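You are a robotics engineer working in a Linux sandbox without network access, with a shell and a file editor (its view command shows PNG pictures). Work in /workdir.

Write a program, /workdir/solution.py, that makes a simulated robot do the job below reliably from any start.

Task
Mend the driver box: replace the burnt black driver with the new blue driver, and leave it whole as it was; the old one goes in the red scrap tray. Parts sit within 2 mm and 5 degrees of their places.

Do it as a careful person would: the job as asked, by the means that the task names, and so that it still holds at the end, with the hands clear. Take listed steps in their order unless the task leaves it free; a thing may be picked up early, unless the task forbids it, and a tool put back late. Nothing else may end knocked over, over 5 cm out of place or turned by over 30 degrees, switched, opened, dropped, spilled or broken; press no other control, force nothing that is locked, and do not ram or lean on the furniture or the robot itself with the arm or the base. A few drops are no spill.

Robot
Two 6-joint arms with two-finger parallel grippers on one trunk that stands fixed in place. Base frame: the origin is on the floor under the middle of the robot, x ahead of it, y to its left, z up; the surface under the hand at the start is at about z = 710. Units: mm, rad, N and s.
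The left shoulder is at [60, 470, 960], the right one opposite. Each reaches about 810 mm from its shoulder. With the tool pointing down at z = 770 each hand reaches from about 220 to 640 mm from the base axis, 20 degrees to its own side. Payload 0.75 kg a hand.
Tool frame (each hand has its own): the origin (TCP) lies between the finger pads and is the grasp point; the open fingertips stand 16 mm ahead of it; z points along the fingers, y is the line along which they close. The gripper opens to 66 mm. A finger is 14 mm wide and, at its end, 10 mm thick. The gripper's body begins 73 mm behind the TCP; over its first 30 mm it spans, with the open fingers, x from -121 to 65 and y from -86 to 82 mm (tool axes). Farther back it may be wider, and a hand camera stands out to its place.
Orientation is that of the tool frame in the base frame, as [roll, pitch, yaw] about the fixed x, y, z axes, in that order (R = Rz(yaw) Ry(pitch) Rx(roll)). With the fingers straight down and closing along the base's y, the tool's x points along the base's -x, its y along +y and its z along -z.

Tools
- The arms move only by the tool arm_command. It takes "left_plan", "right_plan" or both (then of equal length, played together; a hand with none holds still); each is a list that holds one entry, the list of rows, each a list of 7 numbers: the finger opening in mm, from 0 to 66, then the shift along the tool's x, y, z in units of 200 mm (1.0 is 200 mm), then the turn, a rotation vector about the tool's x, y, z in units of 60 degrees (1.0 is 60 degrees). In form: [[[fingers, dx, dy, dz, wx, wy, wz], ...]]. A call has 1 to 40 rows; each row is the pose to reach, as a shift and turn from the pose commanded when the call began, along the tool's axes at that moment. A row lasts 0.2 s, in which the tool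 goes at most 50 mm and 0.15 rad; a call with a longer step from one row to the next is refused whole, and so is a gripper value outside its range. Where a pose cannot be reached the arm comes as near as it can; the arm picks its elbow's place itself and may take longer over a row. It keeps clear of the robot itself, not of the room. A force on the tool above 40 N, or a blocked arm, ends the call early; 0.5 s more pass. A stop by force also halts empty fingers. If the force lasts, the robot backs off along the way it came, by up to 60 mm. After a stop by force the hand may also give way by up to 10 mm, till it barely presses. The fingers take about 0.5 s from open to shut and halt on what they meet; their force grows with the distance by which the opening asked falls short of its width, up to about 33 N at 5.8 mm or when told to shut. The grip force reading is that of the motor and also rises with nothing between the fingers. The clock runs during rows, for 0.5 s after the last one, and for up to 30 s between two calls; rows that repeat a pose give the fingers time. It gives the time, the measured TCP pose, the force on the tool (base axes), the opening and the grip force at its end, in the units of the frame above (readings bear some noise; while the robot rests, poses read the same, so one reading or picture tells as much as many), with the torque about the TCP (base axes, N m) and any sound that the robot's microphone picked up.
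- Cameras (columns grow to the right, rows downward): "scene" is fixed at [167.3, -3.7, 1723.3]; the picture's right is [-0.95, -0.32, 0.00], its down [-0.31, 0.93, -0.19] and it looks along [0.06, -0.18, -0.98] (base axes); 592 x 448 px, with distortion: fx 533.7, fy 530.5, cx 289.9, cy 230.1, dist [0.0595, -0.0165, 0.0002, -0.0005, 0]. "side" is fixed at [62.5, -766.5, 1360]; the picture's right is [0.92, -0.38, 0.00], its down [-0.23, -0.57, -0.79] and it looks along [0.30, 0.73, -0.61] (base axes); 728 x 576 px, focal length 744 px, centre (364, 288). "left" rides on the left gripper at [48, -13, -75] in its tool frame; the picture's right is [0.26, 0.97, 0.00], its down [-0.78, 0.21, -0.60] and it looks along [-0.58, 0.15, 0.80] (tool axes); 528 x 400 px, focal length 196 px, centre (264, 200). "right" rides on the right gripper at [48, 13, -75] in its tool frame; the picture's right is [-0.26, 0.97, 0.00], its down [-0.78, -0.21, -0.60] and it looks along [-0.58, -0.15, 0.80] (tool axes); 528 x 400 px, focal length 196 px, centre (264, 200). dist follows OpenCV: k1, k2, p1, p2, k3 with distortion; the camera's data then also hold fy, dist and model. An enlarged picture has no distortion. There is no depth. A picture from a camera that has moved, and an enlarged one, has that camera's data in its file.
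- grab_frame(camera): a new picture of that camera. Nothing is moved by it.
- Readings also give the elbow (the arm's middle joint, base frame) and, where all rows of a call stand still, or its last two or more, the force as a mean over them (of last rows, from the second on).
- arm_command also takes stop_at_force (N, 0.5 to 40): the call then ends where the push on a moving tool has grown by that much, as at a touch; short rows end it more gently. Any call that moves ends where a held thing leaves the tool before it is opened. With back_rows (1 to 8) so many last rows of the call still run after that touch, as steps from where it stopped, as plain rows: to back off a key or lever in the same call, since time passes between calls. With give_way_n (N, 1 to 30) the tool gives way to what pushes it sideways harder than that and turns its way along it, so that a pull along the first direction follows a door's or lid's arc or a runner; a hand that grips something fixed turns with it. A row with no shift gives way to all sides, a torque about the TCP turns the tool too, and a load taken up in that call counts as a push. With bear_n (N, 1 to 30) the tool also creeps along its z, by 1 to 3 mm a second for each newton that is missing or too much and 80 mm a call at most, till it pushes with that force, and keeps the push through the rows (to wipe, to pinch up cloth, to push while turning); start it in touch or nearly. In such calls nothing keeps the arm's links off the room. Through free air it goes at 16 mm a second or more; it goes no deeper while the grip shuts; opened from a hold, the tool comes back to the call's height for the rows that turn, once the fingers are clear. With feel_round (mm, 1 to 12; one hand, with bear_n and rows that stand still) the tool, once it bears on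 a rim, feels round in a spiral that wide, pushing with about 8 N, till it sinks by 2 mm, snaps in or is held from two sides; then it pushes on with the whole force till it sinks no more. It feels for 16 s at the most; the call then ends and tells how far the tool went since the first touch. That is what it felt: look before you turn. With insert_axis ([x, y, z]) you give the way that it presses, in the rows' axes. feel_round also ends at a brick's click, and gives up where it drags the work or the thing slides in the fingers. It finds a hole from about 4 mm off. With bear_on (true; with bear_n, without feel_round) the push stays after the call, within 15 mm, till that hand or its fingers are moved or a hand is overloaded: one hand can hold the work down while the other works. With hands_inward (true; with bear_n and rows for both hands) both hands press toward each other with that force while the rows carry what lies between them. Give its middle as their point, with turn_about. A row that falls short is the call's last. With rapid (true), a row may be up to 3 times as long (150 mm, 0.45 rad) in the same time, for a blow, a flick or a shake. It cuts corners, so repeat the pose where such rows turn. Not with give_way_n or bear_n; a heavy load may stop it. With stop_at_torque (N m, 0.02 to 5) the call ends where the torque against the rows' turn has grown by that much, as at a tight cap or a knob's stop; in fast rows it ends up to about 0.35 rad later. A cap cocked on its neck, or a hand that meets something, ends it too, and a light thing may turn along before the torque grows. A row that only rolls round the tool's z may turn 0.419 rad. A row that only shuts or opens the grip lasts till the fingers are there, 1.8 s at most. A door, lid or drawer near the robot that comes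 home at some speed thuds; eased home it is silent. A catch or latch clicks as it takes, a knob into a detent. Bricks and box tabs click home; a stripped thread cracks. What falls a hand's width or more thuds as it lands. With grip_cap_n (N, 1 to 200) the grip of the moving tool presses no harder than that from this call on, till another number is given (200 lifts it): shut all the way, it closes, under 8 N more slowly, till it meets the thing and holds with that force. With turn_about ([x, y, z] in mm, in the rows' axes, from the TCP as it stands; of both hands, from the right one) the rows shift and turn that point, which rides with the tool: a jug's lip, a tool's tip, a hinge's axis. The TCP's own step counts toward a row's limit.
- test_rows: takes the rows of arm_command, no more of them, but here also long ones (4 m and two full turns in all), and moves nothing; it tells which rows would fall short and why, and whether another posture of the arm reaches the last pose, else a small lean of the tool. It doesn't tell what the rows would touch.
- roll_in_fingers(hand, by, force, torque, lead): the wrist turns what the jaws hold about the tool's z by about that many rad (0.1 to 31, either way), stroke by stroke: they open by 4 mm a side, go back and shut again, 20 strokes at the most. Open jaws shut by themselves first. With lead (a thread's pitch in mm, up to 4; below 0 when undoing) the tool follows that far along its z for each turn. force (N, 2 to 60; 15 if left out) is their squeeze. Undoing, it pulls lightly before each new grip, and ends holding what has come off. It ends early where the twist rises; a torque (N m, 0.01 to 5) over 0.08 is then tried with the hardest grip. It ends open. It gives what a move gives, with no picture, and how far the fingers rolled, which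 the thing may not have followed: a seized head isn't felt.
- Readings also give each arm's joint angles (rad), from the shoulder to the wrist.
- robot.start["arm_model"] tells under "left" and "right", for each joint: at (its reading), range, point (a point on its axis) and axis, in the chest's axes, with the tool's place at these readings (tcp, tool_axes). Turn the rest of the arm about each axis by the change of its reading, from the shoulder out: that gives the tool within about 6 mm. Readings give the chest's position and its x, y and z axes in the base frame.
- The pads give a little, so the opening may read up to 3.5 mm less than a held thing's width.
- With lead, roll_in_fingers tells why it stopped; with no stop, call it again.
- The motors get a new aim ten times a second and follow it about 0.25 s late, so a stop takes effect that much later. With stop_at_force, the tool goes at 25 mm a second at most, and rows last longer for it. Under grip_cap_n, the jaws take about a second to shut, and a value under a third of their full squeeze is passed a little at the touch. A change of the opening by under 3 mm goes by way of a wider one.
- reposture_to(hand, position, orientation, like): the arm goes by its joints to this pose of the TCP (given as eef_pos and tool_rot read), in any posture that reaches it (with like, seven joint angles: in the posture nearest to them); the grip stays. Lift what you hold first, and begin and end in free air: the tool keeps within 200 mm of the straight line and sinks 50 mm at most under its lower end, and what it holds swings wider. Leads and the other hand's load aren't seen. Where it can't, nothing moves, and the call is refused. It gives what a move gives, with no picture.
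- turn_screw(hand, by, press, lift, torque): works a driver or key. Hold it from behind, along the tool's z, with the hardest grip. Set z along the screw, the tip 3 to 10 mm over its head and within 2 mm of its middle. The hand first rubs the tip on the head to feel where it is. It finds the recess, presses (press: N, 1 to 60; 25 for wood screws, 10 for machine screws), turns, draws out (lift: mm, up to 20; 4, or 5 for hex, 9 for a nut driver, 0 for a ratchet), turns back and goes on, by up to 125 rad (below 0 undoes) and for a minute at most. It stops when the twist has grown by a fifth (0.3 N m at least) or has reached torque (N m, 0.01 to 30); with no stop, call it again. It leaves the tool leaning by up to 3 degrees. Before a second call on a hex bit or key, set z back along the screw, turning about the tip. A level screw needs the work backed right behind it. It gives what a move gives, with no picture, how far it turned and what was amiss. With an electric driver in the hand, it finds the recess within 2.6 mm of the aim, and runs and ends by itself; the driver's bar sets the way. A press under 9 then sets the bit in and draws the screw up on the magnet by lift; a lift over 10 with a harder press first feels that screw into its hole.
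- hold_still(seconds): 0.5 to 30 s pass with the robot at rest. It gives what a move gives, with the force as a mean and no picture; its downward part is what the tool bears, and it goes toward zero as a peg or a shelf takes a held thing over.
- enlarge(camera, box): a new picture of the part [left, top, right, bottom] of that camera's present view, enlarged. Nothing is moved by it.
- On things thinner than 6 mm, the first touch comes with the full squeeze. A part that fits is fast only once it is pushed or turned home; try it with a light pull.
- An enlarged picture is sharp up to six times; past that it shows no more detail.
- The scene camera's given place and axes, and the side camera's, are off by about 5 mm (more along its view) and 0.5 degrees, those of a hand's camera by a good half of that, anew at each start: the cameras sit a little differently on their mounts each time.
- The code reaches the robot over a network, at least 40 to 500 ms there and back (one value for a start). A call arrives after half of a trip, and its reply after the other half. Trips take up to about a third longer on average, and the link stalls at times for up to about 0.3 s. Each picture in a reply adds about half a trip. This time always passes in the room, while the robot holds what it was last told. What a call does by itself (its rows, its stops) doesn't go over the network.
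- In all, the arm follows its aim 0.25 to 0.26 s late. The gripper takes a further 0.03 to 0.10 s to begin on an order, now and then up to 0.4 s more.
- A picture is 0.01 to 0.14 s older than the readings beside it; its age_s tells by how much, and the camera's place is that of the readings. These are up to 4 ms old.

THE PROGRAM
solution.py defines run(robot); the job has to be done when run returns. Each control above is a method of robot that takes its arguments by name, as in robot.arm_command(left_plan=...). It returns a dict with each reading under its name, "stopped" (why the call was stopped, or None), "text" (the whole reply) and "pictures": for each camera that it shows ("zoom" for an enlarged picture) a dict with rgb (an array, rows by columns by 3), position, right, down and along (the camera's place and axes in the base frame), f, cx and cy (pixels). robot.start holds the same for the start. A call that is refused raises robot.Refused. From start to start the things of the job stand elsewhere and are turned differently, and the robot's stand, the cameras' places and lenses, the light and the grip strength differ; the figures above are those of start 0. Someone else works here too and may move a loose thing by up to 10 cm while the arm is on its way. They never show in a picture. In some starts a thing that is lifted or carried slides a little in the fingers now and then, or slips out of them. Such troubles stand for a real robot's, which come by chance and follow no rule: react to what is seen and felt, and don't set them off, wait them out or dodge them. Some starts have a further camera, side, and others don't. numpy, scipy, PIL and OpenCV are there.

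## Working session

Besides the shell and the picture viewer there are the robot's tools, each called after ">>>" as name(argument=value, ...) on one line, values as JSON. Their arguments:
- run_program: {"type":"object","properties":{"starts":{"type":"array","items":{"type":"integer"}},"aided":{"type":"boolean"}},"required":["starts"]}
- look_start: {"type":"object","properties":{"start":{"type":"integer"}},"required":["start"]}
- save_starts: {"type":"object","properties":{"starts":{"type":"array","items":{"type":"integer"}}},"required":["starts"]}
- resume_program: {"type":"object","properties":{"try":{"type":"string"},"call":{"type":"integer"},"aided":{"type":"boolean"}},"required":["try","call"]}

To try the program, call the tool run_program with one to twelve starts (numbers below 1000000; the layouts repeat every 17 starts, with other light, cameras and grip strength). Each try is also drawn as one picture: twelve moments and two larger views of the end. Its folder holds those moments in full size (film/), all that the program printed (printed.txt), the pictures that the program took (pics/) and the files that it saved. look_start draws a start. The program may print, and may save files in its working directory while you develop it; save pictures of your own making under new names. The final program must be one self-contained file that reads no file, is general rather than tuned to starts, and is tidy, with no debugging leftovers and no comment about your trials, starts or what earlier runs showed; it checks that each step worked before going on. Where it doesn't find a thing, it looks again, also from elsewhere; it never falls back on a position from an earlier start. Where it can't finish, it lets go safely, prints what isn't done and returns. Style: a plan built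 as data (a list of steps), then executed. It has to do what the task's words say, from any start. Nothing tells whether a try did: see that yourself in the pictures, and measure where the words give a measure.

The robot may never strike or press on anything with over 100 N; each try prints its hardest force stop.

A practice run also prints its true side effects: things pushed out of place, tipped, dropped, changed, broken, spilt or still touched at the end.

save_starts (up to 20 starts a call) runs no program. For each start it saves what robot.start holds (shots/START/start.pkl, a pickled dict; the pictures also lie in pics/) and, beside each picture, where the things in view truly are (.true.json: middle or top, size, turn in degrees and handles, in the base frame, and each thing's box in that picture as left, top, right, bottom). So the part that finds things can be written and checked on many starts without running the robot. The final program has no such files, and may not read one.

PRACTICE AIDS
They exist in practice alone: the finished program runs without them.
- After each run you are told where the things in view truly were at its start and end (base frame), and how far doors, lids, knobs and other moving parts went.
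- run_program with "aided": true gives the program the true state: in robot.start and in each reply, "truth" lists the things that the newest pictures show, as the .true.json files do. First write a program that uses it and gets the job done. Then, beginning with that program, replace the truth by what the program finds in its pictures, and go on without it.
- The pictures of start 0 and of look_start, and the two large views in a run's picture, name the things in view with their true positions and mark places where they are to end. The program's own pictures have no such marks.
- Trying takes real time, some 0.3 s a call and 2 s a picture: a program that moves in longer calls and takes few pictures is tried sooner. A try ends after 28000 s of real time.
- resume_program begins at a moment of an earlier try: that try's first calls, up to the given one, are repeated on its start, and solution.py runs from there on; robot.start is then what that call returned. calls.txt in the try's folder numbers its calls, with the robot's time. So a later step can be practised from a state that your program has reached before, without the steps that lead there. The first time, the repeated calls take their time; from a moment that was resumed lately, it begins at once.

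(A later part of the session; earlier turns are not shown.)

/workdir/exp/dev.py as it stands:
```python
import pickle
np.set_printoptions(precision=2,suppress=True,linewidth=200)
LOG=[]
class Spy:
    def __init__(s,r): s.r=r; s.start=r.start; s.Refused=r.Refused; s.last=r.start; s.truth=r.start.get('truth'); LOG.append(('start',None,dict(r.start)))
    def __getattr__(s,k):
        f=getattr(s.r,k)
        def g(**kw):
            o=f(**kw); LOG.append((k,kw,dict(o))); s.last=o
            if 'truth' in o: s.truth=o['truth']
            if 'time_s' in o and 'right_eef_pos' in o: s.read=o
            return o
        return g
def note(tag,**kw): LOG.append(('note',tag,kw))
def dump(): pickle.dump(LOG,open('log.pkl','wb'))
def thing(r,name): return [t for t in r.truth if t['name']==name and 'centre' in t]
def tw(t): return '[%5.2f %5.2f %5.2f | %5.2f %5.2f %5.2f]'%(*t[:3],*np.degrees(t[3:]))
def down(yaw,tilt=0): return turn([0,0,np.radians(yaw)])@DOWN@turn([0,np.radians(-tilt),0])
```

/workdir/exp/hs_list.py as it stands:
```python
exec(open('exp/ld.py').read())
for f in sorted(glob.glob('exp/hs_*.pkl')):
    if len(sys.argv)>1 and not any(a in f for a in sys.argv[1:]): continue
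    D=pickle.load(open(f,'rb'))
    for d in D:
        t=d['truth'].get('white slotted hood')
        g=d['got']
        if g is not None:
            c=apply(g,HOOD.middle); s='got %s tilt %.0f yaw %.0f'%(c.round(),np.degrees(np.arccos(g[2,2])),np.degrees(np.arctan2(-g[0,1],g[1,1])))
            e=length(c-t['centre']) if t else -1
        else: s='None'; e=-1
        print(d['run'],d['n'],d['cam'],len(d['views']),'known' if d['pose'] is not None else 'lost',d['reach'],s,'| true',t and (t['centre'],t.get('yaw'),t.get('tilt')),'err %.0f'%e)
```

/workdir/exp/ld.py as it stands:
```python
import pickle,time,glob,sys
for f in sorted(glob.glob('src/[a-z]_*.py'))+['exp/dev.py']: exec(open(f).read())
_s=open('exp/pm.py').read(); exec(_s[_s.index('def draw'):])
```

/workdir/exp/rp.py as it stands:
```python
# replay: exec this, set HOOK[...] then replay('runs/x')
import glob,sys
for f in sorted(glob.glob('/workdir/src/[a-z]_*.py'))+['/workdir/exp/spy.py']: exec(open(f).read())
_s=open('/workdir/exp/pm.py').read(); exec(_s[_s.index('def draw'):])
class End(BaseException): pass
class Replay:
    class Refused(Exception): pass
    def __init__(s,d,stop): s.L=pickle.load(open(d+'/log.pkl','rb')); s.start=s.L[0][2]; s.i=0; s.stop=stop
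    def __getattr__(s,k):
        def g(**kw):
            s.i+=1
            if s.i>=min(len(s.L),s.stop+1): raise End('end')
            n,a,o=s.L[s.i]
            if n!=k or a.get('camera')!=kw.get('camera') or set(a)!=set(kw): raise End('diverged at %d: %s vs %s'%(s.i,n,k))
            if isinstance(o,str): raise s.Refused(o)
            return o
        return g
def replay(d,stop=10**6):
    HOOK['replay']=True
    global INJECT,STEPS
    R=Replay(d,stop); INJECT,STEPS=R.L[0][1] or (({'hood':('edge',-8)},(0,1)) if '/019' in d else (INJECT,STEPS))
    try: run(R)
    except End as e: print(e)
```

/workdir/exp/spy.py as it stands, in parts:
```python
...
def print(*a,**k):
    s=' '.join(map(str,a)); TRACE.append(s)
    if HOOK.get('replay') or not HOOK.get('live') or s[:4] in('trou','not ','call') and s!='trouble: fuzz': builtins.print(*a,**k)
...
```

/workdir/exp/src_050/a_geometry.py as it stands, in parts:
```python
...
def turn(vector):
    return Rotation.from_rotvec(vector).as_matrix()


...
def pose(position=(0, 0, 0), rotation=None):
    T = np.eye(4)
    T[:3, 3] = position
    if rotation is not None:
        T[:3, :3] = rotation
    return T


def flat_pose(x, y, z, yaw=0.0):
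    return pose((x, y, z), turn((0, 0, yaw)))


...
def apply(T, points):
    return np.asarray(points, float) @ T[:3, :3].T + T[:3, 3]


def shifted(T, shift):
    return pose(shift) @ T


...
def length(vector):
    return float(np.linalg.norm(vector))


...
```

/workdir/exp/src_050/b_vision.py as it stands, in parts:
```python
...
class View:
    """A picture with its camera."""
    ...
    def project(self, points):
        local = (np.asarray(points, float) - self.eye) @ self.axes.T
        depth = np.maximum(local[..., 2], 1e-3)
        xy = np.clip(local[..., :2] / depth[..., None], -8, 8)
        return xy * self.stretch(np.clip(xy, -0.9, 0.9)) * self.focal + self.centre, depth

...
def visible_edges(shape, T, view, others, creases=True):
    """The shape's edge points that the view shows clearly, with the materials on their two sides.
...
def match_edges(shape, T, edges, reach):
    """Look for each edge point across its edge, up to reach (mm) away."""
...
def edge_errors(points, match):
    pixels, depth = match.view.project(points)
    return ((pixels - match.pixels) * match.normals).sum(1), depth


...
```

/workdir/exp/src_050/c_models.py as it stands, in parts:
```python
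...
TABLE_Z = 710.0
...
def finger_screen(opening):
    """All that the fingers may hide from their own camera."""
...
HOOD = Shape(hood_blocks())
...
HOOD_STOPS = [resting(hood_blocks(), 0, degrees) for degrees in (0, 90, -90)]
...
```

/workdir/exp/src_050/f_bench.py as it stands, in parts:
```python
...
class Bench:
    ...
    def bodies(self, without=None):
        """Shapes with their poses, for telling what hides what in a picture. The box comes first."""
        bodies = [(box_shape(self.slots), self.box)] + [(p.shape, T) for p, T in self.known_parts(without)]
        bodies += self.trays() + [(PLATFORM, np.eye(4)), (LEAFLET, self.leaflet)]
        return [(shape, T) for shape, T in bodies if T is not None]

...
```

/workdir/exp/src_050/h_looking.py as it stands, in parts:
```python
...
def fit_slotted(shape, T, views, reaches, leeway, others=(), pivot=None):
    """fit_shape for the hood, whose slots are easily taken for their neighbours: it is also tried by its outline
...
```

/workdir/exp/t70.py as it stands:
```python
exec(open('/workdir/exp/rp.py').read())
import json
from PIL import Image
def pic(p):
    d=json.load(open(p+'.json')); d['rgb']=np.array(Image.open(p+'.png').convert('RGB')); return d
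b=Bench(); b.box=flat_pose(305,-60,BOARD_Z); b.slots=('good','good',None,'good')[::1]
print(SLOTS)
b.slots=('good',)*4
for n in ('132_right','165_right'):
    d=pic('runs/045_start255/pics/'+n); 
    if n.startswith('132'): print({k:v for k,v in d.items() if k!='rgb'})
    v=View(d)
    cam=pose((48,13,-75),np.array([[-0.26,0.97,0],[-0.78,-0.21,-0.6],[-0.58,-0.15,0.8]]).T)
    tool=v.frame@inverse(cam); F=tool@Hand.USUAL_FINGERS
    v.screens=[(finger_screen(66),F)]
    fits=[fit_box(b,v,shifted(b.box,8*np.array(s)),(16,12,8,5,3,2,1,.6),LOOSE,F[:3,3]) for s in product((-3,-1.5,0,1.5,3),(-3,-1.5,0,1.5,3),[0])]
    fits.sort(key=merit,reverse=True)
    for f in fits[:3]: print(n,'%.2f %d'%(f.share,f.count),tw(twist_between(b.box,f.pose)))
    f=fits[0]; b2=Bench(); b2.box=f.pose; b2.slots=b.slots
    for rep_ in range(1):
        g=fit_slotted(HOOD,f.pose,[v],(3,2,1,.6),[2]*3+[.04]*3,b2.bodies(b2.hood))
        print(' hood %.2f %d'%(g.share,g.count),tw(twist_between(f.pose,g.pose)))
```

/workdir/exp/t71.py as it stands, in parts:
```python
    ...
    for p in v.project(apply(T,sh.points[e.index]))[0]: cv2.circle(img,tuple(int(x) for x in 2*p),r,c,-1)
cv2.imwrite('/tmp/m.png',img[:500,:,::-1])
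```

```bash
cd /workdir && ps aux | grep mkhs | head -5; ls runs/049_start123 runs/049_start123/pics | head -30; ls runs/049_start123/pics | wc -l; grep -n "trouble\|done" runs/049_start123/printed.txt | head -40
```

```text
agent     5307  0.0  0.1   5404  4208 ?        S    01:42   0:00 sh -c for d in runs/044_* runs/043_* runs/049_start230 runs/049_start227 runs/046_start266; do python exp/mkhs.py $d; done
agent     5788  0.0  0.0   4320  2684 ?        S    02:09   0:00 grep mkhs
runs/049_start123:
calls.txt
film
film.png
log.pkl
pics
printed.txt
solution.py
trace.txt

runs/049_start123/pics:
000_left.json
000_left.png
000_right.json
000_right.png
000_scene.json
000_scene.png
000_side.json
000_side.png
001_zoom.json
001_zoom.png
004_zoom.json
004_zoom.png
005_zoom.json
005_zoom.png
008_zoom.json
008_zoom.png
009_scene.json
009_scene.png
010_side.json
438
1:trouble: the right arm stopped: stopped in row 16 (right hand): the held thing left the tool; the commanded pose is now the measured one
2:trouble: the hood slipped out of the fingers
3:trouble: the hood slipped out of the fingers
4:trouble: the right arm stopped: stopped in row 1 (right hand): the held thing left the tool; the commanded pose is now the measured one
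5:trouble: the hood is not where it was
6:trouble: the hood is not where it was
7:trouble: no hand can carry the hood from where it is
8:trouble: the hood is not where it was
9:trouble: the right arm stopped: stopped in row 7 (right hand): the held thing left the tool; the commanded pose is now the measured one
10:trouble: the hood slipped out of the fingers
```

```bash
cd /workdir && ls runs/049_start123/pics | grep -E "^(11[5-9]|20[89]|21[0-2]|24[7-9]|25[01]|315|188|176|230).*png" | tr '\n' ' '; grep -E "^ *(11[3-9]|12[0-9]) " runs/049_start123/calls.txt | cut -c1-150
```

```text
117_right.png 119_right.png 176_left.png 208_zoom.png 209_zoom.png 210_zoom.png 211_zoom.png 212_zoom.png 247_zoom.png 248_zoom.png 249_zoom.png 251_zoom.png 315_left.png 113 297.7 s enlarge
114 308.5 s enlarge
115 326.7 s enlarge
116 347.0 s enlarge
117 349.1 s grab_frame
118 349.4 s enlarge
119 351.7 s enlarge
120 367.7 s enlarge
121 385.4 s enlarge
122 410.9 s enlarge
123 428.6 s enlarge
124 453.0 s enlarge
125 474.2 s enlarge
126 496.1 s arm_command
127 496.2 s grab_frame
128 529.0 s arm_command
129 529.3 s grab_frame
```

```bash
cd /workdir && for i in $(seq 56); do [ -f exp/hs_049_start123.pkl ] && break; sleep 10; done; cat /tmp/a.txt /tmp/b.txt; python exp/hs_list.py 123 110
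```

```text
runs/049_start123 41
runs/044_start102 11
runs/044_start106 14
runs/044_start109 23
049_start123 40 right 1 known 140 got [ 417. -188.  726.] tilt 1 yaw -0 | true ([415.0, -185.0, 727.0], -90.0, 0) err 3
049_start123 95 right 1 known 140 got [ 419. -192.  726.] tilt 2 yaw -0 | true ([415.0, -185.0, 727.0], -90.0, 0) err 8
049_start123 97 right 1 known 140 got [ 420. -188.  728.] tilt 0 yaw -0 | true ([415.0, -185.0, 727.0], -90.0, 0) err 6
049_start123 107 scene 9 lost 450 None | true ([385.0, -10.0, 734.0], -93.0, 90) err -1
049_start123 117 side 9 lost 450 None | true ([385.0, -10.0, 734.0], -93.0, 90) err -1
049_start123 127 right 1 lost 450 None | true ([385.0, -10.0, 734.0], -93.0, 90) err -1
049_start123 129 right 1 lost 450 None | true ([385.0, -10.0, 734.0], -93.0, 90) err -1
049_start123 132 left 1 lost 450 got [387. -22. 735.] tilt 90 yaw -3 | true ([385.0, -10.0, 734.0], -93.0, 90) err 12
049_start123 145 right 1 known 140 got [389. -12. 730.] tilt 89 yaw -3 | true ([385.0, -10.0, 734.0], -93.0, 90) err 5
049_start123 150 right 1 known 140 got [411. -41. 732.] tilt 90 yaw -2 | true ([407.0, -38.0, 734.0], -92.0, 90) err 6
049_start123 153 right 1 known 140 got [403. -36. 731.] tilt 90 yaw -1 | true ([407.0, -38.0, 734.0], -92.0, 90) err 5
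049_start123 155 right 1 known 140 got [401. -34. 735.] tilt 89 yaw -1 | true ([407.0, -38.0, 734.0], -92.0, 90) err 7
049_start123 157 right 1 known 140 got [403. -36. 733.] tilt 90 yaw -1 | true ([407.0, -38.0, 734.0], -92.0, 90) err 5
049_start123 159 right 1 known 140 got [402. -34. 735.] tilt 91 yaw -0 | true ([407.0, -38.0, 734.0], -92.0, 90) err 6
049_start123 168 scene 9 lost 450 got [416. -59. 688.] tilt 107 yaw -4 | true ([392.0, -35.0, 734.0], -95.0, 90) err 57
049_start123 188 right 1 known 140 got [391. -59. 733.] tilt 88 yaw -4 | true ([392.0, -35.0, 734.0], -95.0, 90) err 24
049_start123 191 left 1 known 140 got [384. -67. 729.] tilt 88 yaw -6 | true ([392.0, -35.0, 734.0], -95.0, 90) err 34
049_start123 194 right 1 known 140 None | true ([392.0, -35.0, 734.0], -95.0, 90) err -1
049_start123 200 scene 9 known 450 None | true ([392.0, -35.0, 734.0], -95.0, 90) err -1
049_start123 210 side 9 known 450 got [367. -32. 718.] tilt 85 yaw -5 | true ([392.0, -35.0, 734.0], -95.0, 90) err 30
049_start123 230 right 1 known 140 got [359.  -6. 733.] tilt 81 yaw -4 | true ([392.0, -35.0, 734.0], -95.0, 90) err 43
049_start123 233 left 1 known 140 None | true ([392.0, -35.0, 734.0], -95.0, 90) err -1
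049_start123 239 scene 9 known 450 None | true ([392.0, -35.0, 734.0], -95.0, 90) err -1
049_start123 249 side 9 known 450 got [366. -34. 725.] tilt 93 yaw -4 | true ([392.0, -35.0, 734.0], -95.0, 90) err 27
049_start123 270 left 1 known 140 got [346. -47. 722.] tilt 1 yaw -6 | true ([392.0, -35.0, 734.0], -95.0, 90) err 49
049_start123 273 scene 9 known 450 got [398. -42. 723.] tilt 94 yaw -6 | true ([392.0, -35.0, 734.0], -95.0, 90) err 14
049_start123 294 left 1 known 140 got [386. -47. 730.] tilt 90 yaw -6 | true ([392.0, -35.0, 734.0], -95.0, 90) err 14
049_start123 296 left 1 known 140 got [385. -46. 735.] tilt 90 yaw -6 | true ([392.0, -35.0, 734.0], -95.0, 90) err 13
049_start123 311 left 1 known 140 got [443. -89. 801.] tilt 95 yaw 178 | true ([438.0, -87.0, 795.0], 82.0, 91) err 8
049_start123 315 right 1 known 140 None | true ([438.0, -86.0, 795.0], -98.0, 90) err -1
049_start123 318 scene 2 known 450 got [446. -94. 783.] tilt 90 yaw 53 | true ([438.0, -86.0, 795.0], -98.0, 90) err 17
049_start123 331 right 1 known 140 got [435. -80. 787.] tilt 90 yaw -95 | true ([438.0, -86.0, 795.0], -98.0, 90) err 11
049_start123 333 right 1 known 140 got [438. -78. 800.] tilt 92 yaw -175 | true ([438.0, -86.0, 795.0], -98.0, 90) err 9
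049_start123 335 right 1 known 140 got [439. -83. 792.] tilt 89 yaw -8 | true ([438.0, -86.0, 795.0], -98.0, 90) err 4
049_start123 337 right 1 known 140 got [438. -79. 798.] tilt 91 yaw 169 | true ([438.0, -86.0, 795.0], -98.0, 90) err 8
049_start123 350 right 1 known 140 got [ 416. -224.  738.] tilt 3 yaw 0 | true ([406.0, -224.0, 727.0], -89.0, 0) err 15
049_start123 352 right 1 known 140 got [ 415. -225.  720.] tilt 1 yaw 2 | true ([406.0, -224.0, 727.0], -89.0, 0) err 12
049_start123 354 right 1 known 140 got [ 413. -225.  727.] tilt 0 yaw 2 | true ([406.0, -224.0, 727.0], -89.0, 0) err 7
049_start123 364 scene 4 lost 450 got [ 433. -220.  720.] tilt 0 yaw -5 | true ([426.0, -213.0, 727.0], -95.0, 0) err 12
049_start123 379 right 1 known 140 got [ 426. -214.  726.] tilt 2 yaw -3 | true ([426.0, -213.0, 727.0], -95.0, 0) err 2
049_start123 381 right 1 known 140 got [ 429. -214.  728.] tilt 0 yaw -3 | true ([426.0, -213.0, 727.0], -95.0, 0) err 3
```

```bash
cd /workdir && cat > exp/hs_lib.py <<'EOF'
exec(open('exp/ld.py').read())
def mkview(r):
    v=View.__new__(View); v.rgb=r['rgb'].astype(np.float32); v.size=np.array(v.rgb.shape[1::-1],float)
    v.eye,v.axes,v.focal,v.centre,v.radial=r['eye'],r['axes'],r['focal'],r['centre'],r['radial']; v.blurred={}; v.screens=[]
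    v.earlier=None if r['earlier'] is None else r['earlier'].astype(np.float32)
    return v
def views(d):
    vs=[mkview(r) for r in d['views']]
    for v,r in zip(vs,d['views']):
        if r['fingers'] is not None: v.screens=[(finger_screen(d['width']),r['fingers'])]
    return vs
def mkbench(d):
    b=Bench(); b.box,b.slots,b.scrap_tray,b.spares_tray,b.leaflet=d['box'],d['slots'],d['scrap'],d['spares'],d['leaflet']
    b.hood.plugged=False; b.hood.pose=d['pose']; b.hood.last_pose=d['last']; b.burnt.pose=d['burnt']; b.spare.pose=d['spare']
    return b
def load(*keys):
    out=[]
    for f in sorted(glob.glob('exp/hs_0*.pkl')):
        if not keys or any(k in f for k in keys): out+=pickle.load(open(f,'rb'))
    return out
EOF
python - <<'EOF'
exec(open('/workdir/exp/hs_lib.py').read())
D={d['n']:d for d in load('123')}
ims=[]
for n in (107,117,127,129,168,188,194,233,270):
    d=D[n]; vs=views(d); c=np.array(d['truth']['white slotted hood']['centre'])
    if d['hand']: v=vs[0]
    else: v=min(vs[1:],key=lambda v:length(v.project(c)[0]-v.size/2))
    im=cv2.resize(v.rgb.astype(np.uint8),(528,400)); cv2.putText(im,str(n),(5,20),0,.7,(255,255,0),2); ims.append(im)
cv2.imwrite('/tmp/m.png',np.vstack([np.hstack(ims[k:k+3]) for k in (0,3,6)])[...,::-1])
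EOF
```

```text
(no output)
```

View /tmp/m.png

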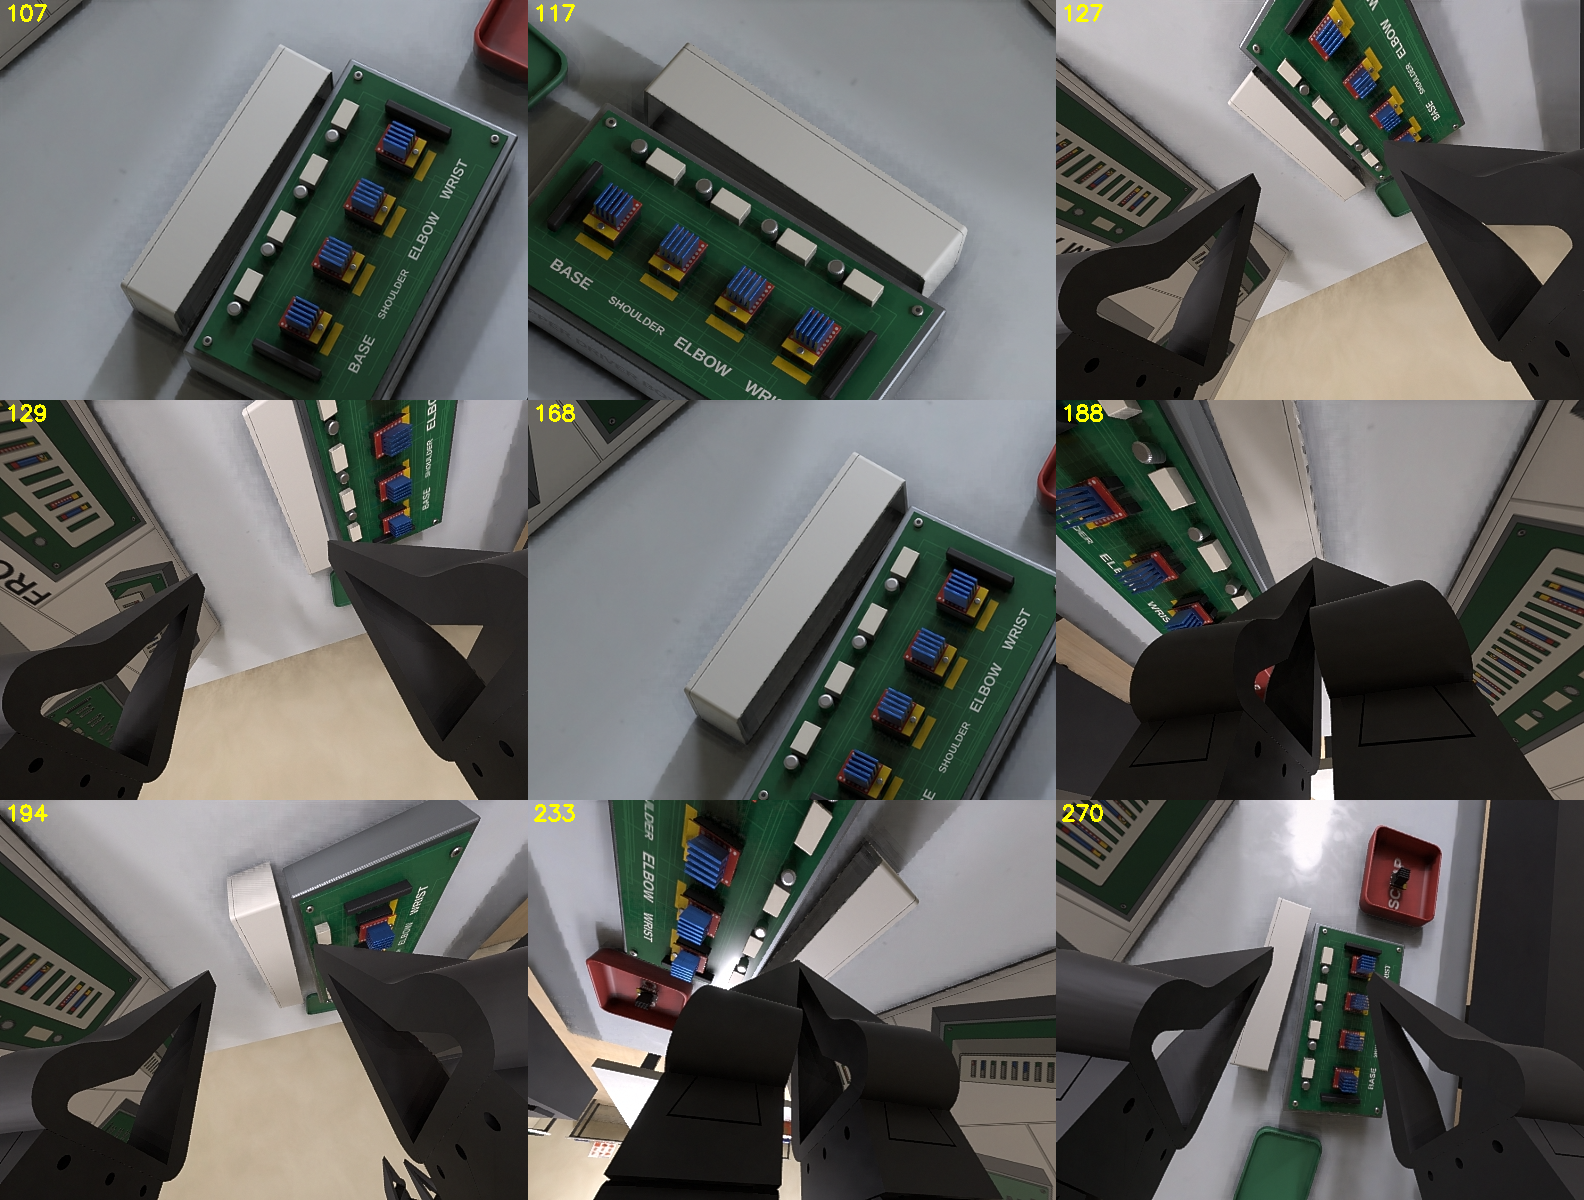

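```bash
cd /workdir && cat >> exp/hs_lib.py <<'EOF'
def true_poses(d):
    t=d['truth']['white slotted hood']; c=np.array(t['centre']); yaw=np.radians(t['yaw']+90); tilt=t['tilt']
    out=[]
    if c[2]>785 and abs(tilt-90)<5 and abs(c[2]-795)<4:
        for y in np.radians(range(0,180,15)):
            for r in HOOD_STOPS[1:]: out.append(flat_pose(c[0],c[1],TABLE_Z,y)@r)
        return out
    for s in {tilt%360,(-tilt)%360}:
        R=turn((0,0,yaw))@turn((0,np.radians(s),0)); out.append(pose(c,R)@pose(-HOOD.middle))
    return out
def best_view(d,c):
    vs=views(d)
    return vs[0] if d['hand'] else min(vs[1:],key=lambda v:length(v.project(c)[0]-v.size/2))
def show(v,shape,T,others,col=(255,0,255)):
    im=v.rgb.astype(np.uint8).copy()
    e=visible_edges(shape,T,v,others,True)
    m=match_edges(shape,T,e,1.0)
    px=v.project(apply(T,shape.points[e.index]))[0]
    err,dep=edge_errors(apply(T,shape.points[m.index]),m); ok=set(m.index[np.abs(err)<np.maximum(.9,.25*v.focal[0]/dep)])
    for i,p in zip(e.index,px): cv2.circle(im,(int(p[0]),int(p[1])),1,(0,255,0) if i in ok else col,-1)
    return im
EOF
python - <<'EOF'
exec(open('/workdir/exp/hs_lib.py').read())
D={d['n']:d for d in load('123')}
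ims=[]
for n in (107,117,127,129,168,188,194,233,270):
    d=D[n]; c=np.array(d['truth']['white slotted hood']['centre']); v=best_view(d,c); b=mkbench(d); others=b.bodies(b.hood)
    t=time.time()
    fits=[fit_slotted(HOOD,shifted(T,s),[v],(8,5,3,2,1),(12,12,12,.15,.15,.1),others) for T in true_poses(d) for s in [(0,0,0),(5,-5,0),(5,-10,-5)]]
    f=max(fits,key=merit); print(n,[(round(f.share,2),f.count) for f in fits],apply(f.pose,HOOD.middle).round(),round(time.time()-t,1))
    im=cv2.resize(show(v,HOOD,f.pose,others),(528,400)); cv2.putText(im,str(n),(5,20),0,.7,(255,255,0),2); ims.append(im)
cv2.imwrite('/tmp/m.png',np.vstack([np.hstack(ims[k:k+3]) for k in (0,3,6)])[...,::-1])
EOF
```

```text
107 [(0.82, 103), (0.83, 99), (0.91, 108), (0.56, 165), (0.64, 191), (0.63, 190)] [394. -18. 722.] 2.8
117 [(0.57, 194), (0.65, 217), (0.71, 236), (0.61, 236), (0.41, 164), (0.52, 212)] [395. -12. 720.] 3.8
127 [(0.88, 67), (1.0, 66), (1.0, 66), (0.65, 114), (0.66, 114), (0.75, 114)] [396. -16. 732.] 2.1
129 [(0.81, 60), (0.99, 113), (1.0, 106), (0.77, 63), (1.0, 117), (1.0, 113)] [394. -16. 730.] 2.3
168 [(0.82, 117), (0.95, 125), (0.95, 124), (0.48, 201), (0.59, 227), (0.58, 224)] [399. -42. 723.] 2.5
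188 [(0.95, 55), (0.86, 51), (0.96, 55), (0.88, 58), (1.0, 36), (0.84, 102)] [391. -45. 732.] 2.8
194 [(0.96, 75), (0.31, 31), (0.19, 21), (0.98, 80), (0.33, 21), (0.2, 20)] [386. -30. 733.] 2.5
233 [(0.63, 64), (0.65, 53), (0.68, 49), (0.41, 73), (0.51, 78), (0.45, 75)] [388. -38. 735.] 2.5
270 [(0.6, 50), (0.84, 80), (0.81, 58), (0.59, 37), (0.39, 28), (0.72, 18)] [388. -44. 739.] 2.2
```

View /tmp/m.png

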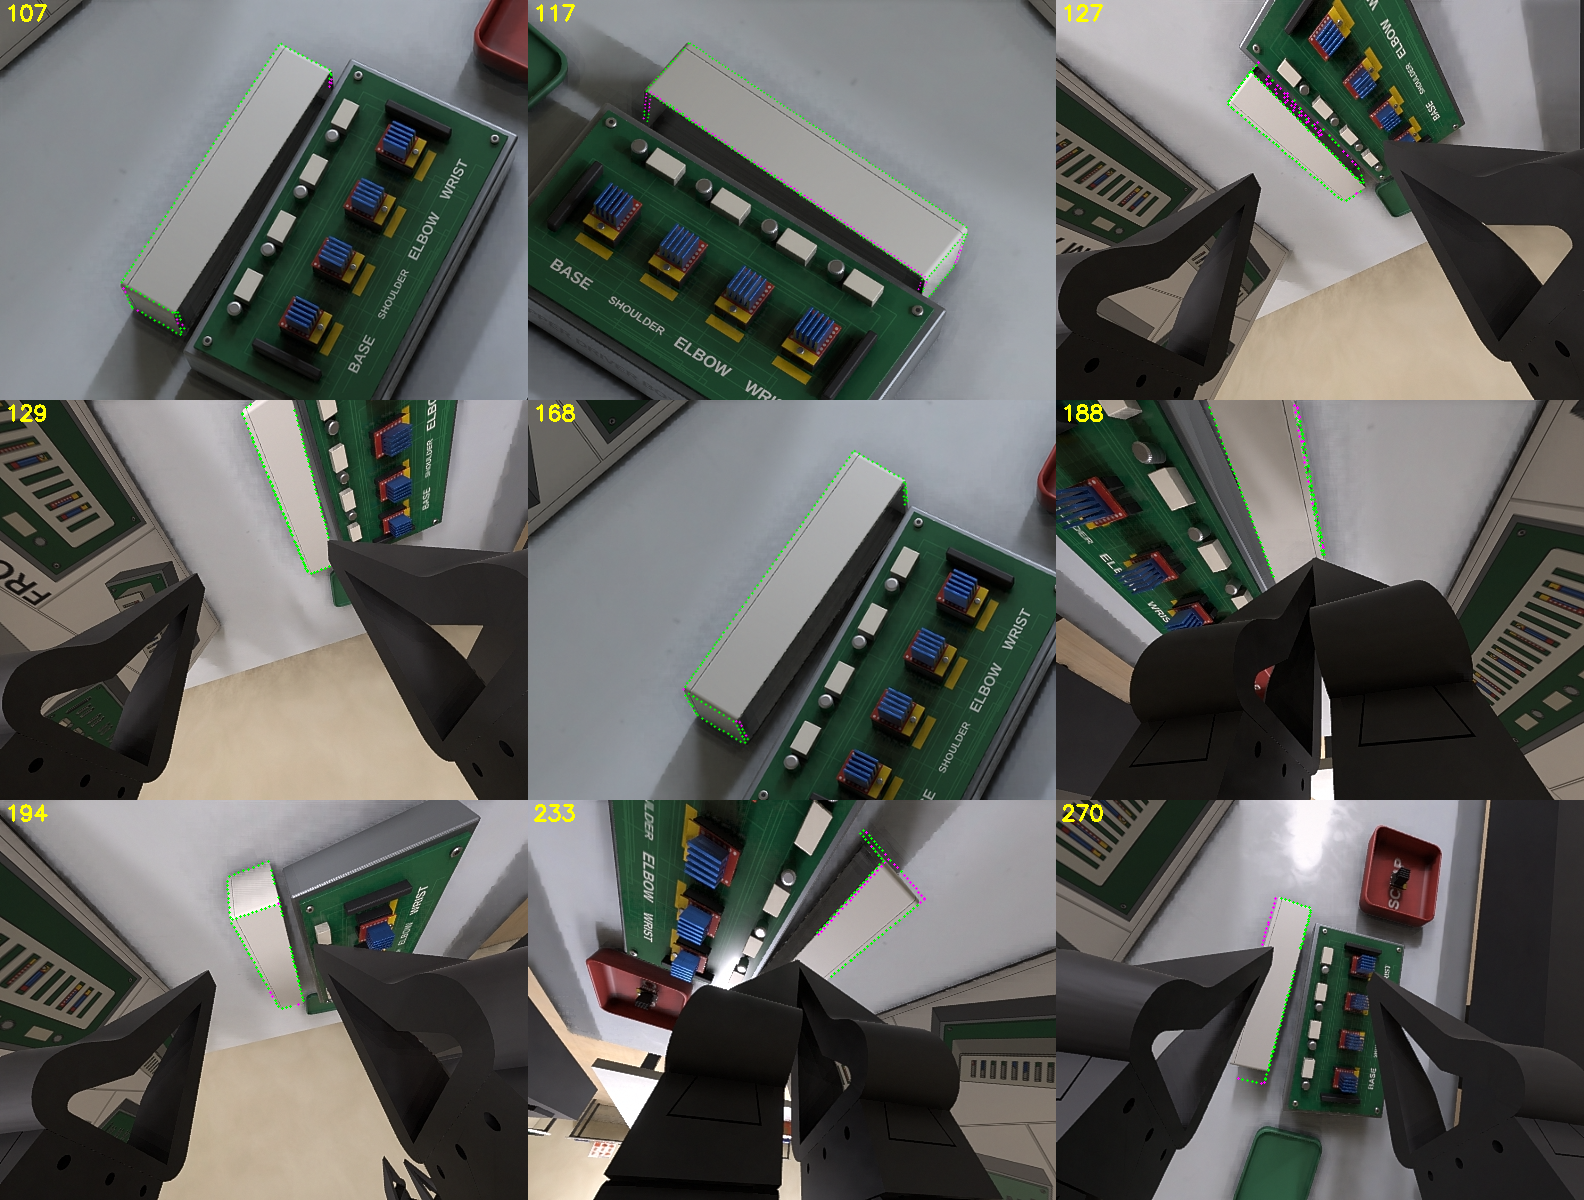

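```bash
cd /workdir; cat /tmp/b.txt; python exp/hs_list.py 110 111 043 2>&1 | cut -c1-170; cat exp/collect.py; sed -n 1,200p exp/spy.py
```

```text
runs/044_start102 11
runs/044_start106 14
runs/044_start109 23
DS=[]
def vdict(v): return dict(rgb=v.rgb.astype(np.uint8),eye=v.eye,axes=v.axes,focal=v.focal,centre=v.centre,radial=v.radial,screens=[T for _,T in v.screens],earlier=None if v.earlier is None else v.earlier.astype(np.uint8))
def drop_burnt(job):
    INJECT['burnt driver']=(.08,.75); attempt(job.scrap_burnt_driver); attempt(job.free_hands); attempt(job.load,job.hands[0]); attempt(job.load,job.hands[1])
def drop_new(job):
    INJECT['new driver']=(.3,1.0); attempt(job.fit_new_driver); attempt(job.free_hands); attempt(job.load,job.hands[0]); attempt(job.load,job.hands[1])
def collect(job):
    b=job.bench; R=job.hands[0].robot; rng=np.random.default_rng(int(abs(b.box[0,3])*1000)); TR={}
    def note():
        for t in R.truth or []:
            if 'centre' not in t: continue
            if t['name']=='stepper driver box': TR['box']=t
            if t['name']=='burnt black driver': TR['burnt']=t
        if 'box' in TR:
            for t in R.truth or []:
                if t['name']=='blue driver' and 'centre' in t:
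                    d=np.subtract(t['centre'],TR['box']['centre'])
                    if not(abs(d[0])<2.5 and abs(d[2]-32)<1.5 and min(abs(d[1]-y) for y in (-57,19,57))<2.5): TR['spare']=t
    def rec(kind,cam,v,part=None):
        note(); DS.append(dict(kind=kind,cam=getattr(cam,'side',None) or cam.name,part=part,view=vdict(v),fingers=getattr(cam,'pose',None)))
    job.clear_hands()
    for cam in job.cameras:
        rec('wide',cam,cam.look()); rec('box',cam,cam.look(apply(b.box,CLOSED_BOX.corners)))
    for cam in job.cameras:
        for k in 'burnt','spare':
            if k in TR: rec('zoom',cam,cam.look(around(np.array(TR[k]['centre']),42)),k)
    for k in 'burnt','spare':
        if k in TR and TR[k]['centre'][2]>700:
            P=np.array(TR[k]['centre'])
            for dist in 260,175:
                try: hand=job.look_from_above(P+(*rng.uniform(-25,25,2),0),dist,rng.uniform(-2,2))
                except Trouble as t: print('no view',t); continue
                rec('wide',hand,hand.look(),k); rec('zoom',hand,hand.look(around(P+(*rng.uniform(-6,6,2),0),42)),k)
    state=dict(box=b.box,scrap_tray=b.scrap_tray,spares_tray=b.spares_tray,leaflet=b.leaflet,slots=b.slots,table=b.table,hood=b.hood.pose,
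               last={'burnt':b.burnt.last_pose,'spare':b.spare.last_pose},home=b.burnt.home)
    pickle.dump(dict(records=DS,state=state,truth=TR),open('ds.pkl','wb')); LOG.clear()
    builtins.print({k:(t['centre'],t['yaw'],t['tilt']) for k,t in TR.items() if k!='box'})
_print=print
def print(*a,**k):
    if str(a[0]).startswith('trouble'): TRACE.append(str(a[0]))
    else: _print(*a,**k)
PLAN[3:]=[('drop burnt',drop_burnt),('drop new',drop_new),('collect',collect)]


# ---- dev instrumentation
import pickle,time
np.set_printoptions(precision=2,suppress=True,linewidth=200)
LOG=[]; HOOK={}; TRACE=[]
import builtins
def print(*a,**k):
    s=' '.join(map(str,a)); TRACE.append(s)
    if HOOK.get('replay') or not HOOK.get('live') or s[:4] in('trou','not ','call') and s!='trouble: fuzz': builtins.print(*a,**k)
class Spy:
    def __init__(s,r): s.r=r; s.start=r.start; s.Refused=r.Refused; s.n=0; s.t=0; s.inject=None; s.fake=False; s.truth=r.start.get('truth'); LOG.append(('start',(INJECT,STEPS),dict(r.start)))
    def __getattr__(s,k):
        f=getattr(s.r,k)
        def g(**kw):
            s.n+=1
            if k=='arm_command' and s.inject is not None:
                rows=list(kw.values())[0][0]; i=int(s.inject*(len(rows)-4)); print('   INJECT at row',i,'of',len(rows)); s.inject=None
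                for r in rows[i:i+3]: r[0]=66.0
                rows[i+3:]=[[0.0]+rows[i+2][1:]]*3; s.fake=True
            try: o=f(**kw)
            except s.Refused as e: LOG.append((k,kw,str(e))); raise
            if s.fake: o=dict(o,stopped='lost it (injected)'); s.fake=False
            LOG.append((k,kw,dict(o))); s.t=o.get('time_s',s.t)
            if 'truth' in o: s.truth=o['truth']
            h=[l for l in o['text'].splitlines() if l.startswith('heard')]
            if h or o['stopped']: print('   [%d] %s %s'%(s.n,h,o['stopped']))
            return o
        return g
def tw(t): return '[%.1f %.1f %.1f | %.1f %.1f %.1f]'%(*t[:3],*np.degrees(t[3:]))
def ps(T): return 'None' if T is None else '(%.0f %.0f %.0f y%.0f t%.0f)'%(*T[:3,3],np.degrees(yaw_of(T)),np.degrees(np.arccos(np.clip(T[2,2],-1,1))))
def instrument(robot):
    G=globals()
    def say(*a): print('  %3d %5.1f'%(robot.n,robot.t),*a)
    def wrap(name,after,owner=None):
        f=getattr(owner,name) if owner else G[name]
        def g(*a,**k):
            o=f(*a,**k); after(o,*a,**k)
            if name in HOOK: HOOK[name](robot.n,o,*a,**k)
            return o
        setattr(owner,name,g) if owner else G.__setitem__(name,g)
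    def tr(n): return [(t['centre'],t['yaw']+90,t['tilt']) for t in (robot.truth or []) if t['name']==n and 'centre' in t and not(n=='blue driver' and t['centre'][2]>760 and t['centre'][2]<770)]
    wrap('fit_box',lambda o,b,v,T,*a,**k: say('box fit %.2f %d'%(o.share,o.count),tw(twist_between(T,o.pose))))
    wrap('fit_shape',lambda o,sh,T,v,r,*a,**k: r==(3,2,1,.6) and sh is NEW_DRIVER and say('seated fit %.2f %d'%(o.share,o.count),tw(twist_between(T,o.pose))))
    wrap('push',lambda o,h,G,f: say('push',f,'miss',tw(twist_between(G,h.pose)),'w %.1f Fz %.1f'%(h.width,h.upthrust)),Hand)
    wrap('fit_slotted',lambda o,sh,T,v,r,l,*a,**k: sh is HOOD and l[3]<.1 and say('hood fit %.2f %d'%(o.share,o.count),tw(twist_between(T,o.pose))))
    wrap('find_pattern',lambda o,w,*a,**k: say('pattern',[n for n in G if G[n] is w][0],[('%.2f'%s,ps(T)) for s,T in o]))
    wrap('fit_driver',lambda o,b,p,v,pt,g,*a: say('driver fit',len(g),'%.2f'%o[0],ps(o[1])))
    wrap('find_loose',lambda o,b,p,c,r: say('loose',p.name,getattr(c,'side',None) or c.name,o,ps(p.pose),tr({'h':'white slotted hood','b':'burnt black driver','n':'blue driver'}[p.name[0]])))
    wrap('see_hold',lambda o,b,p,v: say('hold',o,tw(twist_between(np.eye(4),p.grasp.pose@p.hold))))
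    wrap('plan_carry',lambda c,b,h,p,*a: say('carry',p.name,c.hand.side,'grasp',ps(c.grasp.pose),'firm',c.grasp.firm,'to',ps(c.place),c.final))
    wrap('plan_drag',lambda d,b,h,p: d and say('drag',d.hand.side,ps(d.touch),d.shift))
    wrap('offset',lambda o,j,p: say('offset',tw(o)),Job)
    wrap('find_fingers',lambda o,h: say('fingers',h.side,h.fingers[:3,3]),Hand)
    wrap('correct',lambda o,h,c: say('bias',h.side,tw(h.bias)),Hand)
    wrap('move',lambda o,h,*P,**k: say('move',h.side[0],len(P),ps(P[-1]),'miss',tw(twist_between(P[-1],h.pose)),'w %.1f Fz %.1f'%(h.width,h.upthrust)),Hand)
    wrap('see_slots',lambda o,b,h: say('slots',b.slots))
    wrap('bare_table',lambda o,b,v: say('table spots',len(o)))
    wrap('hood_at',lambda o,b,v,T,r,w: say('hood_at',ps(T),['%.2f n%d %s'%(f.share,f.count,ps(f.pose)) for f in o]))
    rng=np.random.default_rng(int(abs(sum(robot.start['left_eef_pos']))*1000)); count={}; go=Job.go
    def go2(j,hand,goal,opening=None):
        p=j.load(hand)
        if p and p.name in INJECT:
            key=(p.name,STEP[0]); count[key]=count.get(key,0)+1
            if count[key]==1 and INJECT[p.name][0]=='edge':
                way=plan_way(j.bench,hand,goal,p,opening); dense=[T for A,B in zip([hand.pose]+way,way) for T in between(A,B,3,.05)]
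                inn=[np.all(np.abs(apply(inverse(j.bench.box)@T@p.hold,p.shape.middle)[:2])<np.add((55,100),INJECT[p.name][1])) for T in dense]
                k=[i for i in range(len(inn)-1) if inn[i]!=inn[i+1]]
                if k:
                    print('   INJECT at edge'); hand.move(*dense[:k[0]:8],dense[k[0]]); hand.send([hand.aim]*3,OPEN); hand.send([hand.aim]*3,SHUT); j.load(hand)
            elif count[key]==1 and not HOOK.get('replay'): robot.inject=rng.uniform(*INJECT[p.name])
        return go(j,hand,goal,opening)
    Job.go=go2
    if 'far' in INJECT:
        fit_new=PLAN[4][1]; state={}
        def far_first(j):
            b=j.bench; p=b.spare
            if not state:
                state['done']=1
                if b.box[0,3]>430 and rng.random()<INJECT['far'][1]:
                    r=rng.uniform(*INJECT['far'][0]); xy=np.array([60,-470])+r*np.array([np.cos(.68),np.sin(.68)])
                    goals=[flat_pose(*xy,TABLE_Z,y) for y in np.radians(range(0,360,5))]
                    ok=attempt(j.bring,p,lambda:(goals,0.0),lambda:length(b.pose_of(p)[:2,3]-xy)<22)
                    print('   INJECT far',r,ok); p.doubted=True
                else:
                    print('   INJECT steep pinch'); own,pin=p.grasps,G['pinches']; p.grasps=list(own)
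                    def steep(T):
                        def ok(g):
                            F=T@g.pose; ways=[(F[:3,3]-h.chain.shoulder)[:2] for h in j.hands]; w=min(ways,key=length)
                            return F[2,2]>-np.cos(np.radians(44)) and F[:2,2]@w/length(w)/length(F[:2,2])>np.cos(.2)
                        return [g._replace(cost=g.cost-40) for g in pin(T) if ok(g)]
                    G['pinches']=steep; take=Job.take
                    def take2(j,*a): G['pinches']=pin; return take(j,*a)
                    Job.take=take2
            return fit_new(j)
        PLAN[4]=(PLAN[4][0],far_first)
    if 'cramp' in INJECT:
        off=PLAN[1][1]; st={}
        def cramp(j):
            b=j.bench; p=b.hood
            if st: return off(j)
            mode=rng.choice(list(INJECT['cramp'])); 
            if mode=='A':
                off(j); st['x']=1; T=p.pose; S=b.solids(p); best=[]
                for a in np.radians(range(0,360,10)):
                    d=turn(a*UP)[:,0]
                    for far in range(10,170,6):
                        if room_left([shifted(T,d*far)],part_points(p,room=0.),S[2:])[0]<0:
                            if not np.isfinite(least_efforts(j.hands,p,[shifted(T,d*far)],S)[0]): best.append((-far-40*rng.random(),d*(far+4)))
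                            break
                for sh in likeliest(best,5):
                    tt=np.array([pose(T[:3,3]+(35+5*abs(np.sin(t)))*UP,pointing_down(h,t))@pose((0,0,-16)) for h in np.radians(range(-180,180,15)) for t in np.radians((0,15,30))])
                    c=np.array([efforts(h,tt,hand_points(SHUT),S)+efforts(h,shifted(tt,sh),hand_points(SHUT),S) for h in j.hands])
                    if c.min()<8:
                        h,k=np.unravel_index(c.argmin(),c.shape); print('   INJECT A drag in by',sh); attempt(j.drag,p,j.hands[h],tt[k],sh); j.hands[h].misgivings.clear(); p.doubted=True; break
                return off(j)
            st['x']=1
            while not p.hand: j.pick_up(p,*plan_carry(b,j.hands,p,free_places(b,p,p.stops[:1],60))[:2])
            hand=p.hand; S=b.solids(p)
            for k in range(3000):
                if mode=='B' and b.leaflet is not None:
                    z=rng.uniform(25,70+k/20); T=b.leaflet@flat_pose((z*.505)-rng.uniform(36,42),rng.uniform(-170,170),z,rng.normal(0,.08))
                else: T=b.box@flat_pose(rng.uniform(55,70),rng.uniform(-70,70),rng.uniform(32,50),rng.normal(0,.1))
                T=T@(HALF_TURN if T[:3,0]@b.pose_of(p)[:3,0]<0 else np.eye(4))
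                G=nudged(T,np.r_[0,0,0,T[:3,1]*rng.normal(0,.25)],apply(T,HOOD.middle))@inverse(p.hold)
                if efforts(hand,G[None],np.vstack([hand_points(66),part_points(p,p.hold,0.)]),S)[0]<5: break
            else: return off(j)
            print('   INJECT',mode,'release at',ps(G@p.hold)); j.travel(hand,G); hand.send([hand.aim]*3,OPEN); hand.move(raised(hand.pose,50)); hand.send([hand.aim]*3,SHUT); j.load(hand)
        PLAN[1]=(PLAN[1][0],cramp)
    if 'fuzz' in INJECT:
        mv=Hand.move; fz={}; rec=Job.recover
        def rec2(j):
            fz['in']=1
            try: rec(j)
            finally: fz['in']=0
        def mv2(h,*P,**k):
            if not fz.get('in') and fz.get(STEP[0],0)<INJECT['fuzz'][1] and not k.get('touching') and k.get('pace',40)>8 and rng.random()<INJECT['fuzz'][0]:
                fz[STEP[0]]=fz.get(STEP[0],0)+1; raise Trouble('fuzz')
            return mv(h,*P,**k)
        Hand.move=mv2; Job.recover=rec2
    def mark(f,w):
        def g(j): STEP[0]=w; return f(j)
        return g
    PLAN[:]=[(w,mark(f,w)) for k,(w,f) in enumerate(PLAN) if k in STEPS]
STEP=[None]; INJECT={}; STEPS=range(7)
_run=run
def run(robot):
    HOOK['live']=1; robot=Spy(robot); instrument(robot); t0=time.time()
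    try: _run(robot)
    finally:
        print('calls',robot.n,'pics',sum(k in('enlarge','grab_frame') for k,_,_ in LOG),'robot time',robot.t,'real %.0f cpu %.0f'%(time.time()-t0,time.process_time()))
        if not HOOK.get('replay'): pickle.dump(LOG,open('log.pkl','wb')); open('trace.txt','w').write('\n'.join(TRACE)+'\n')
```

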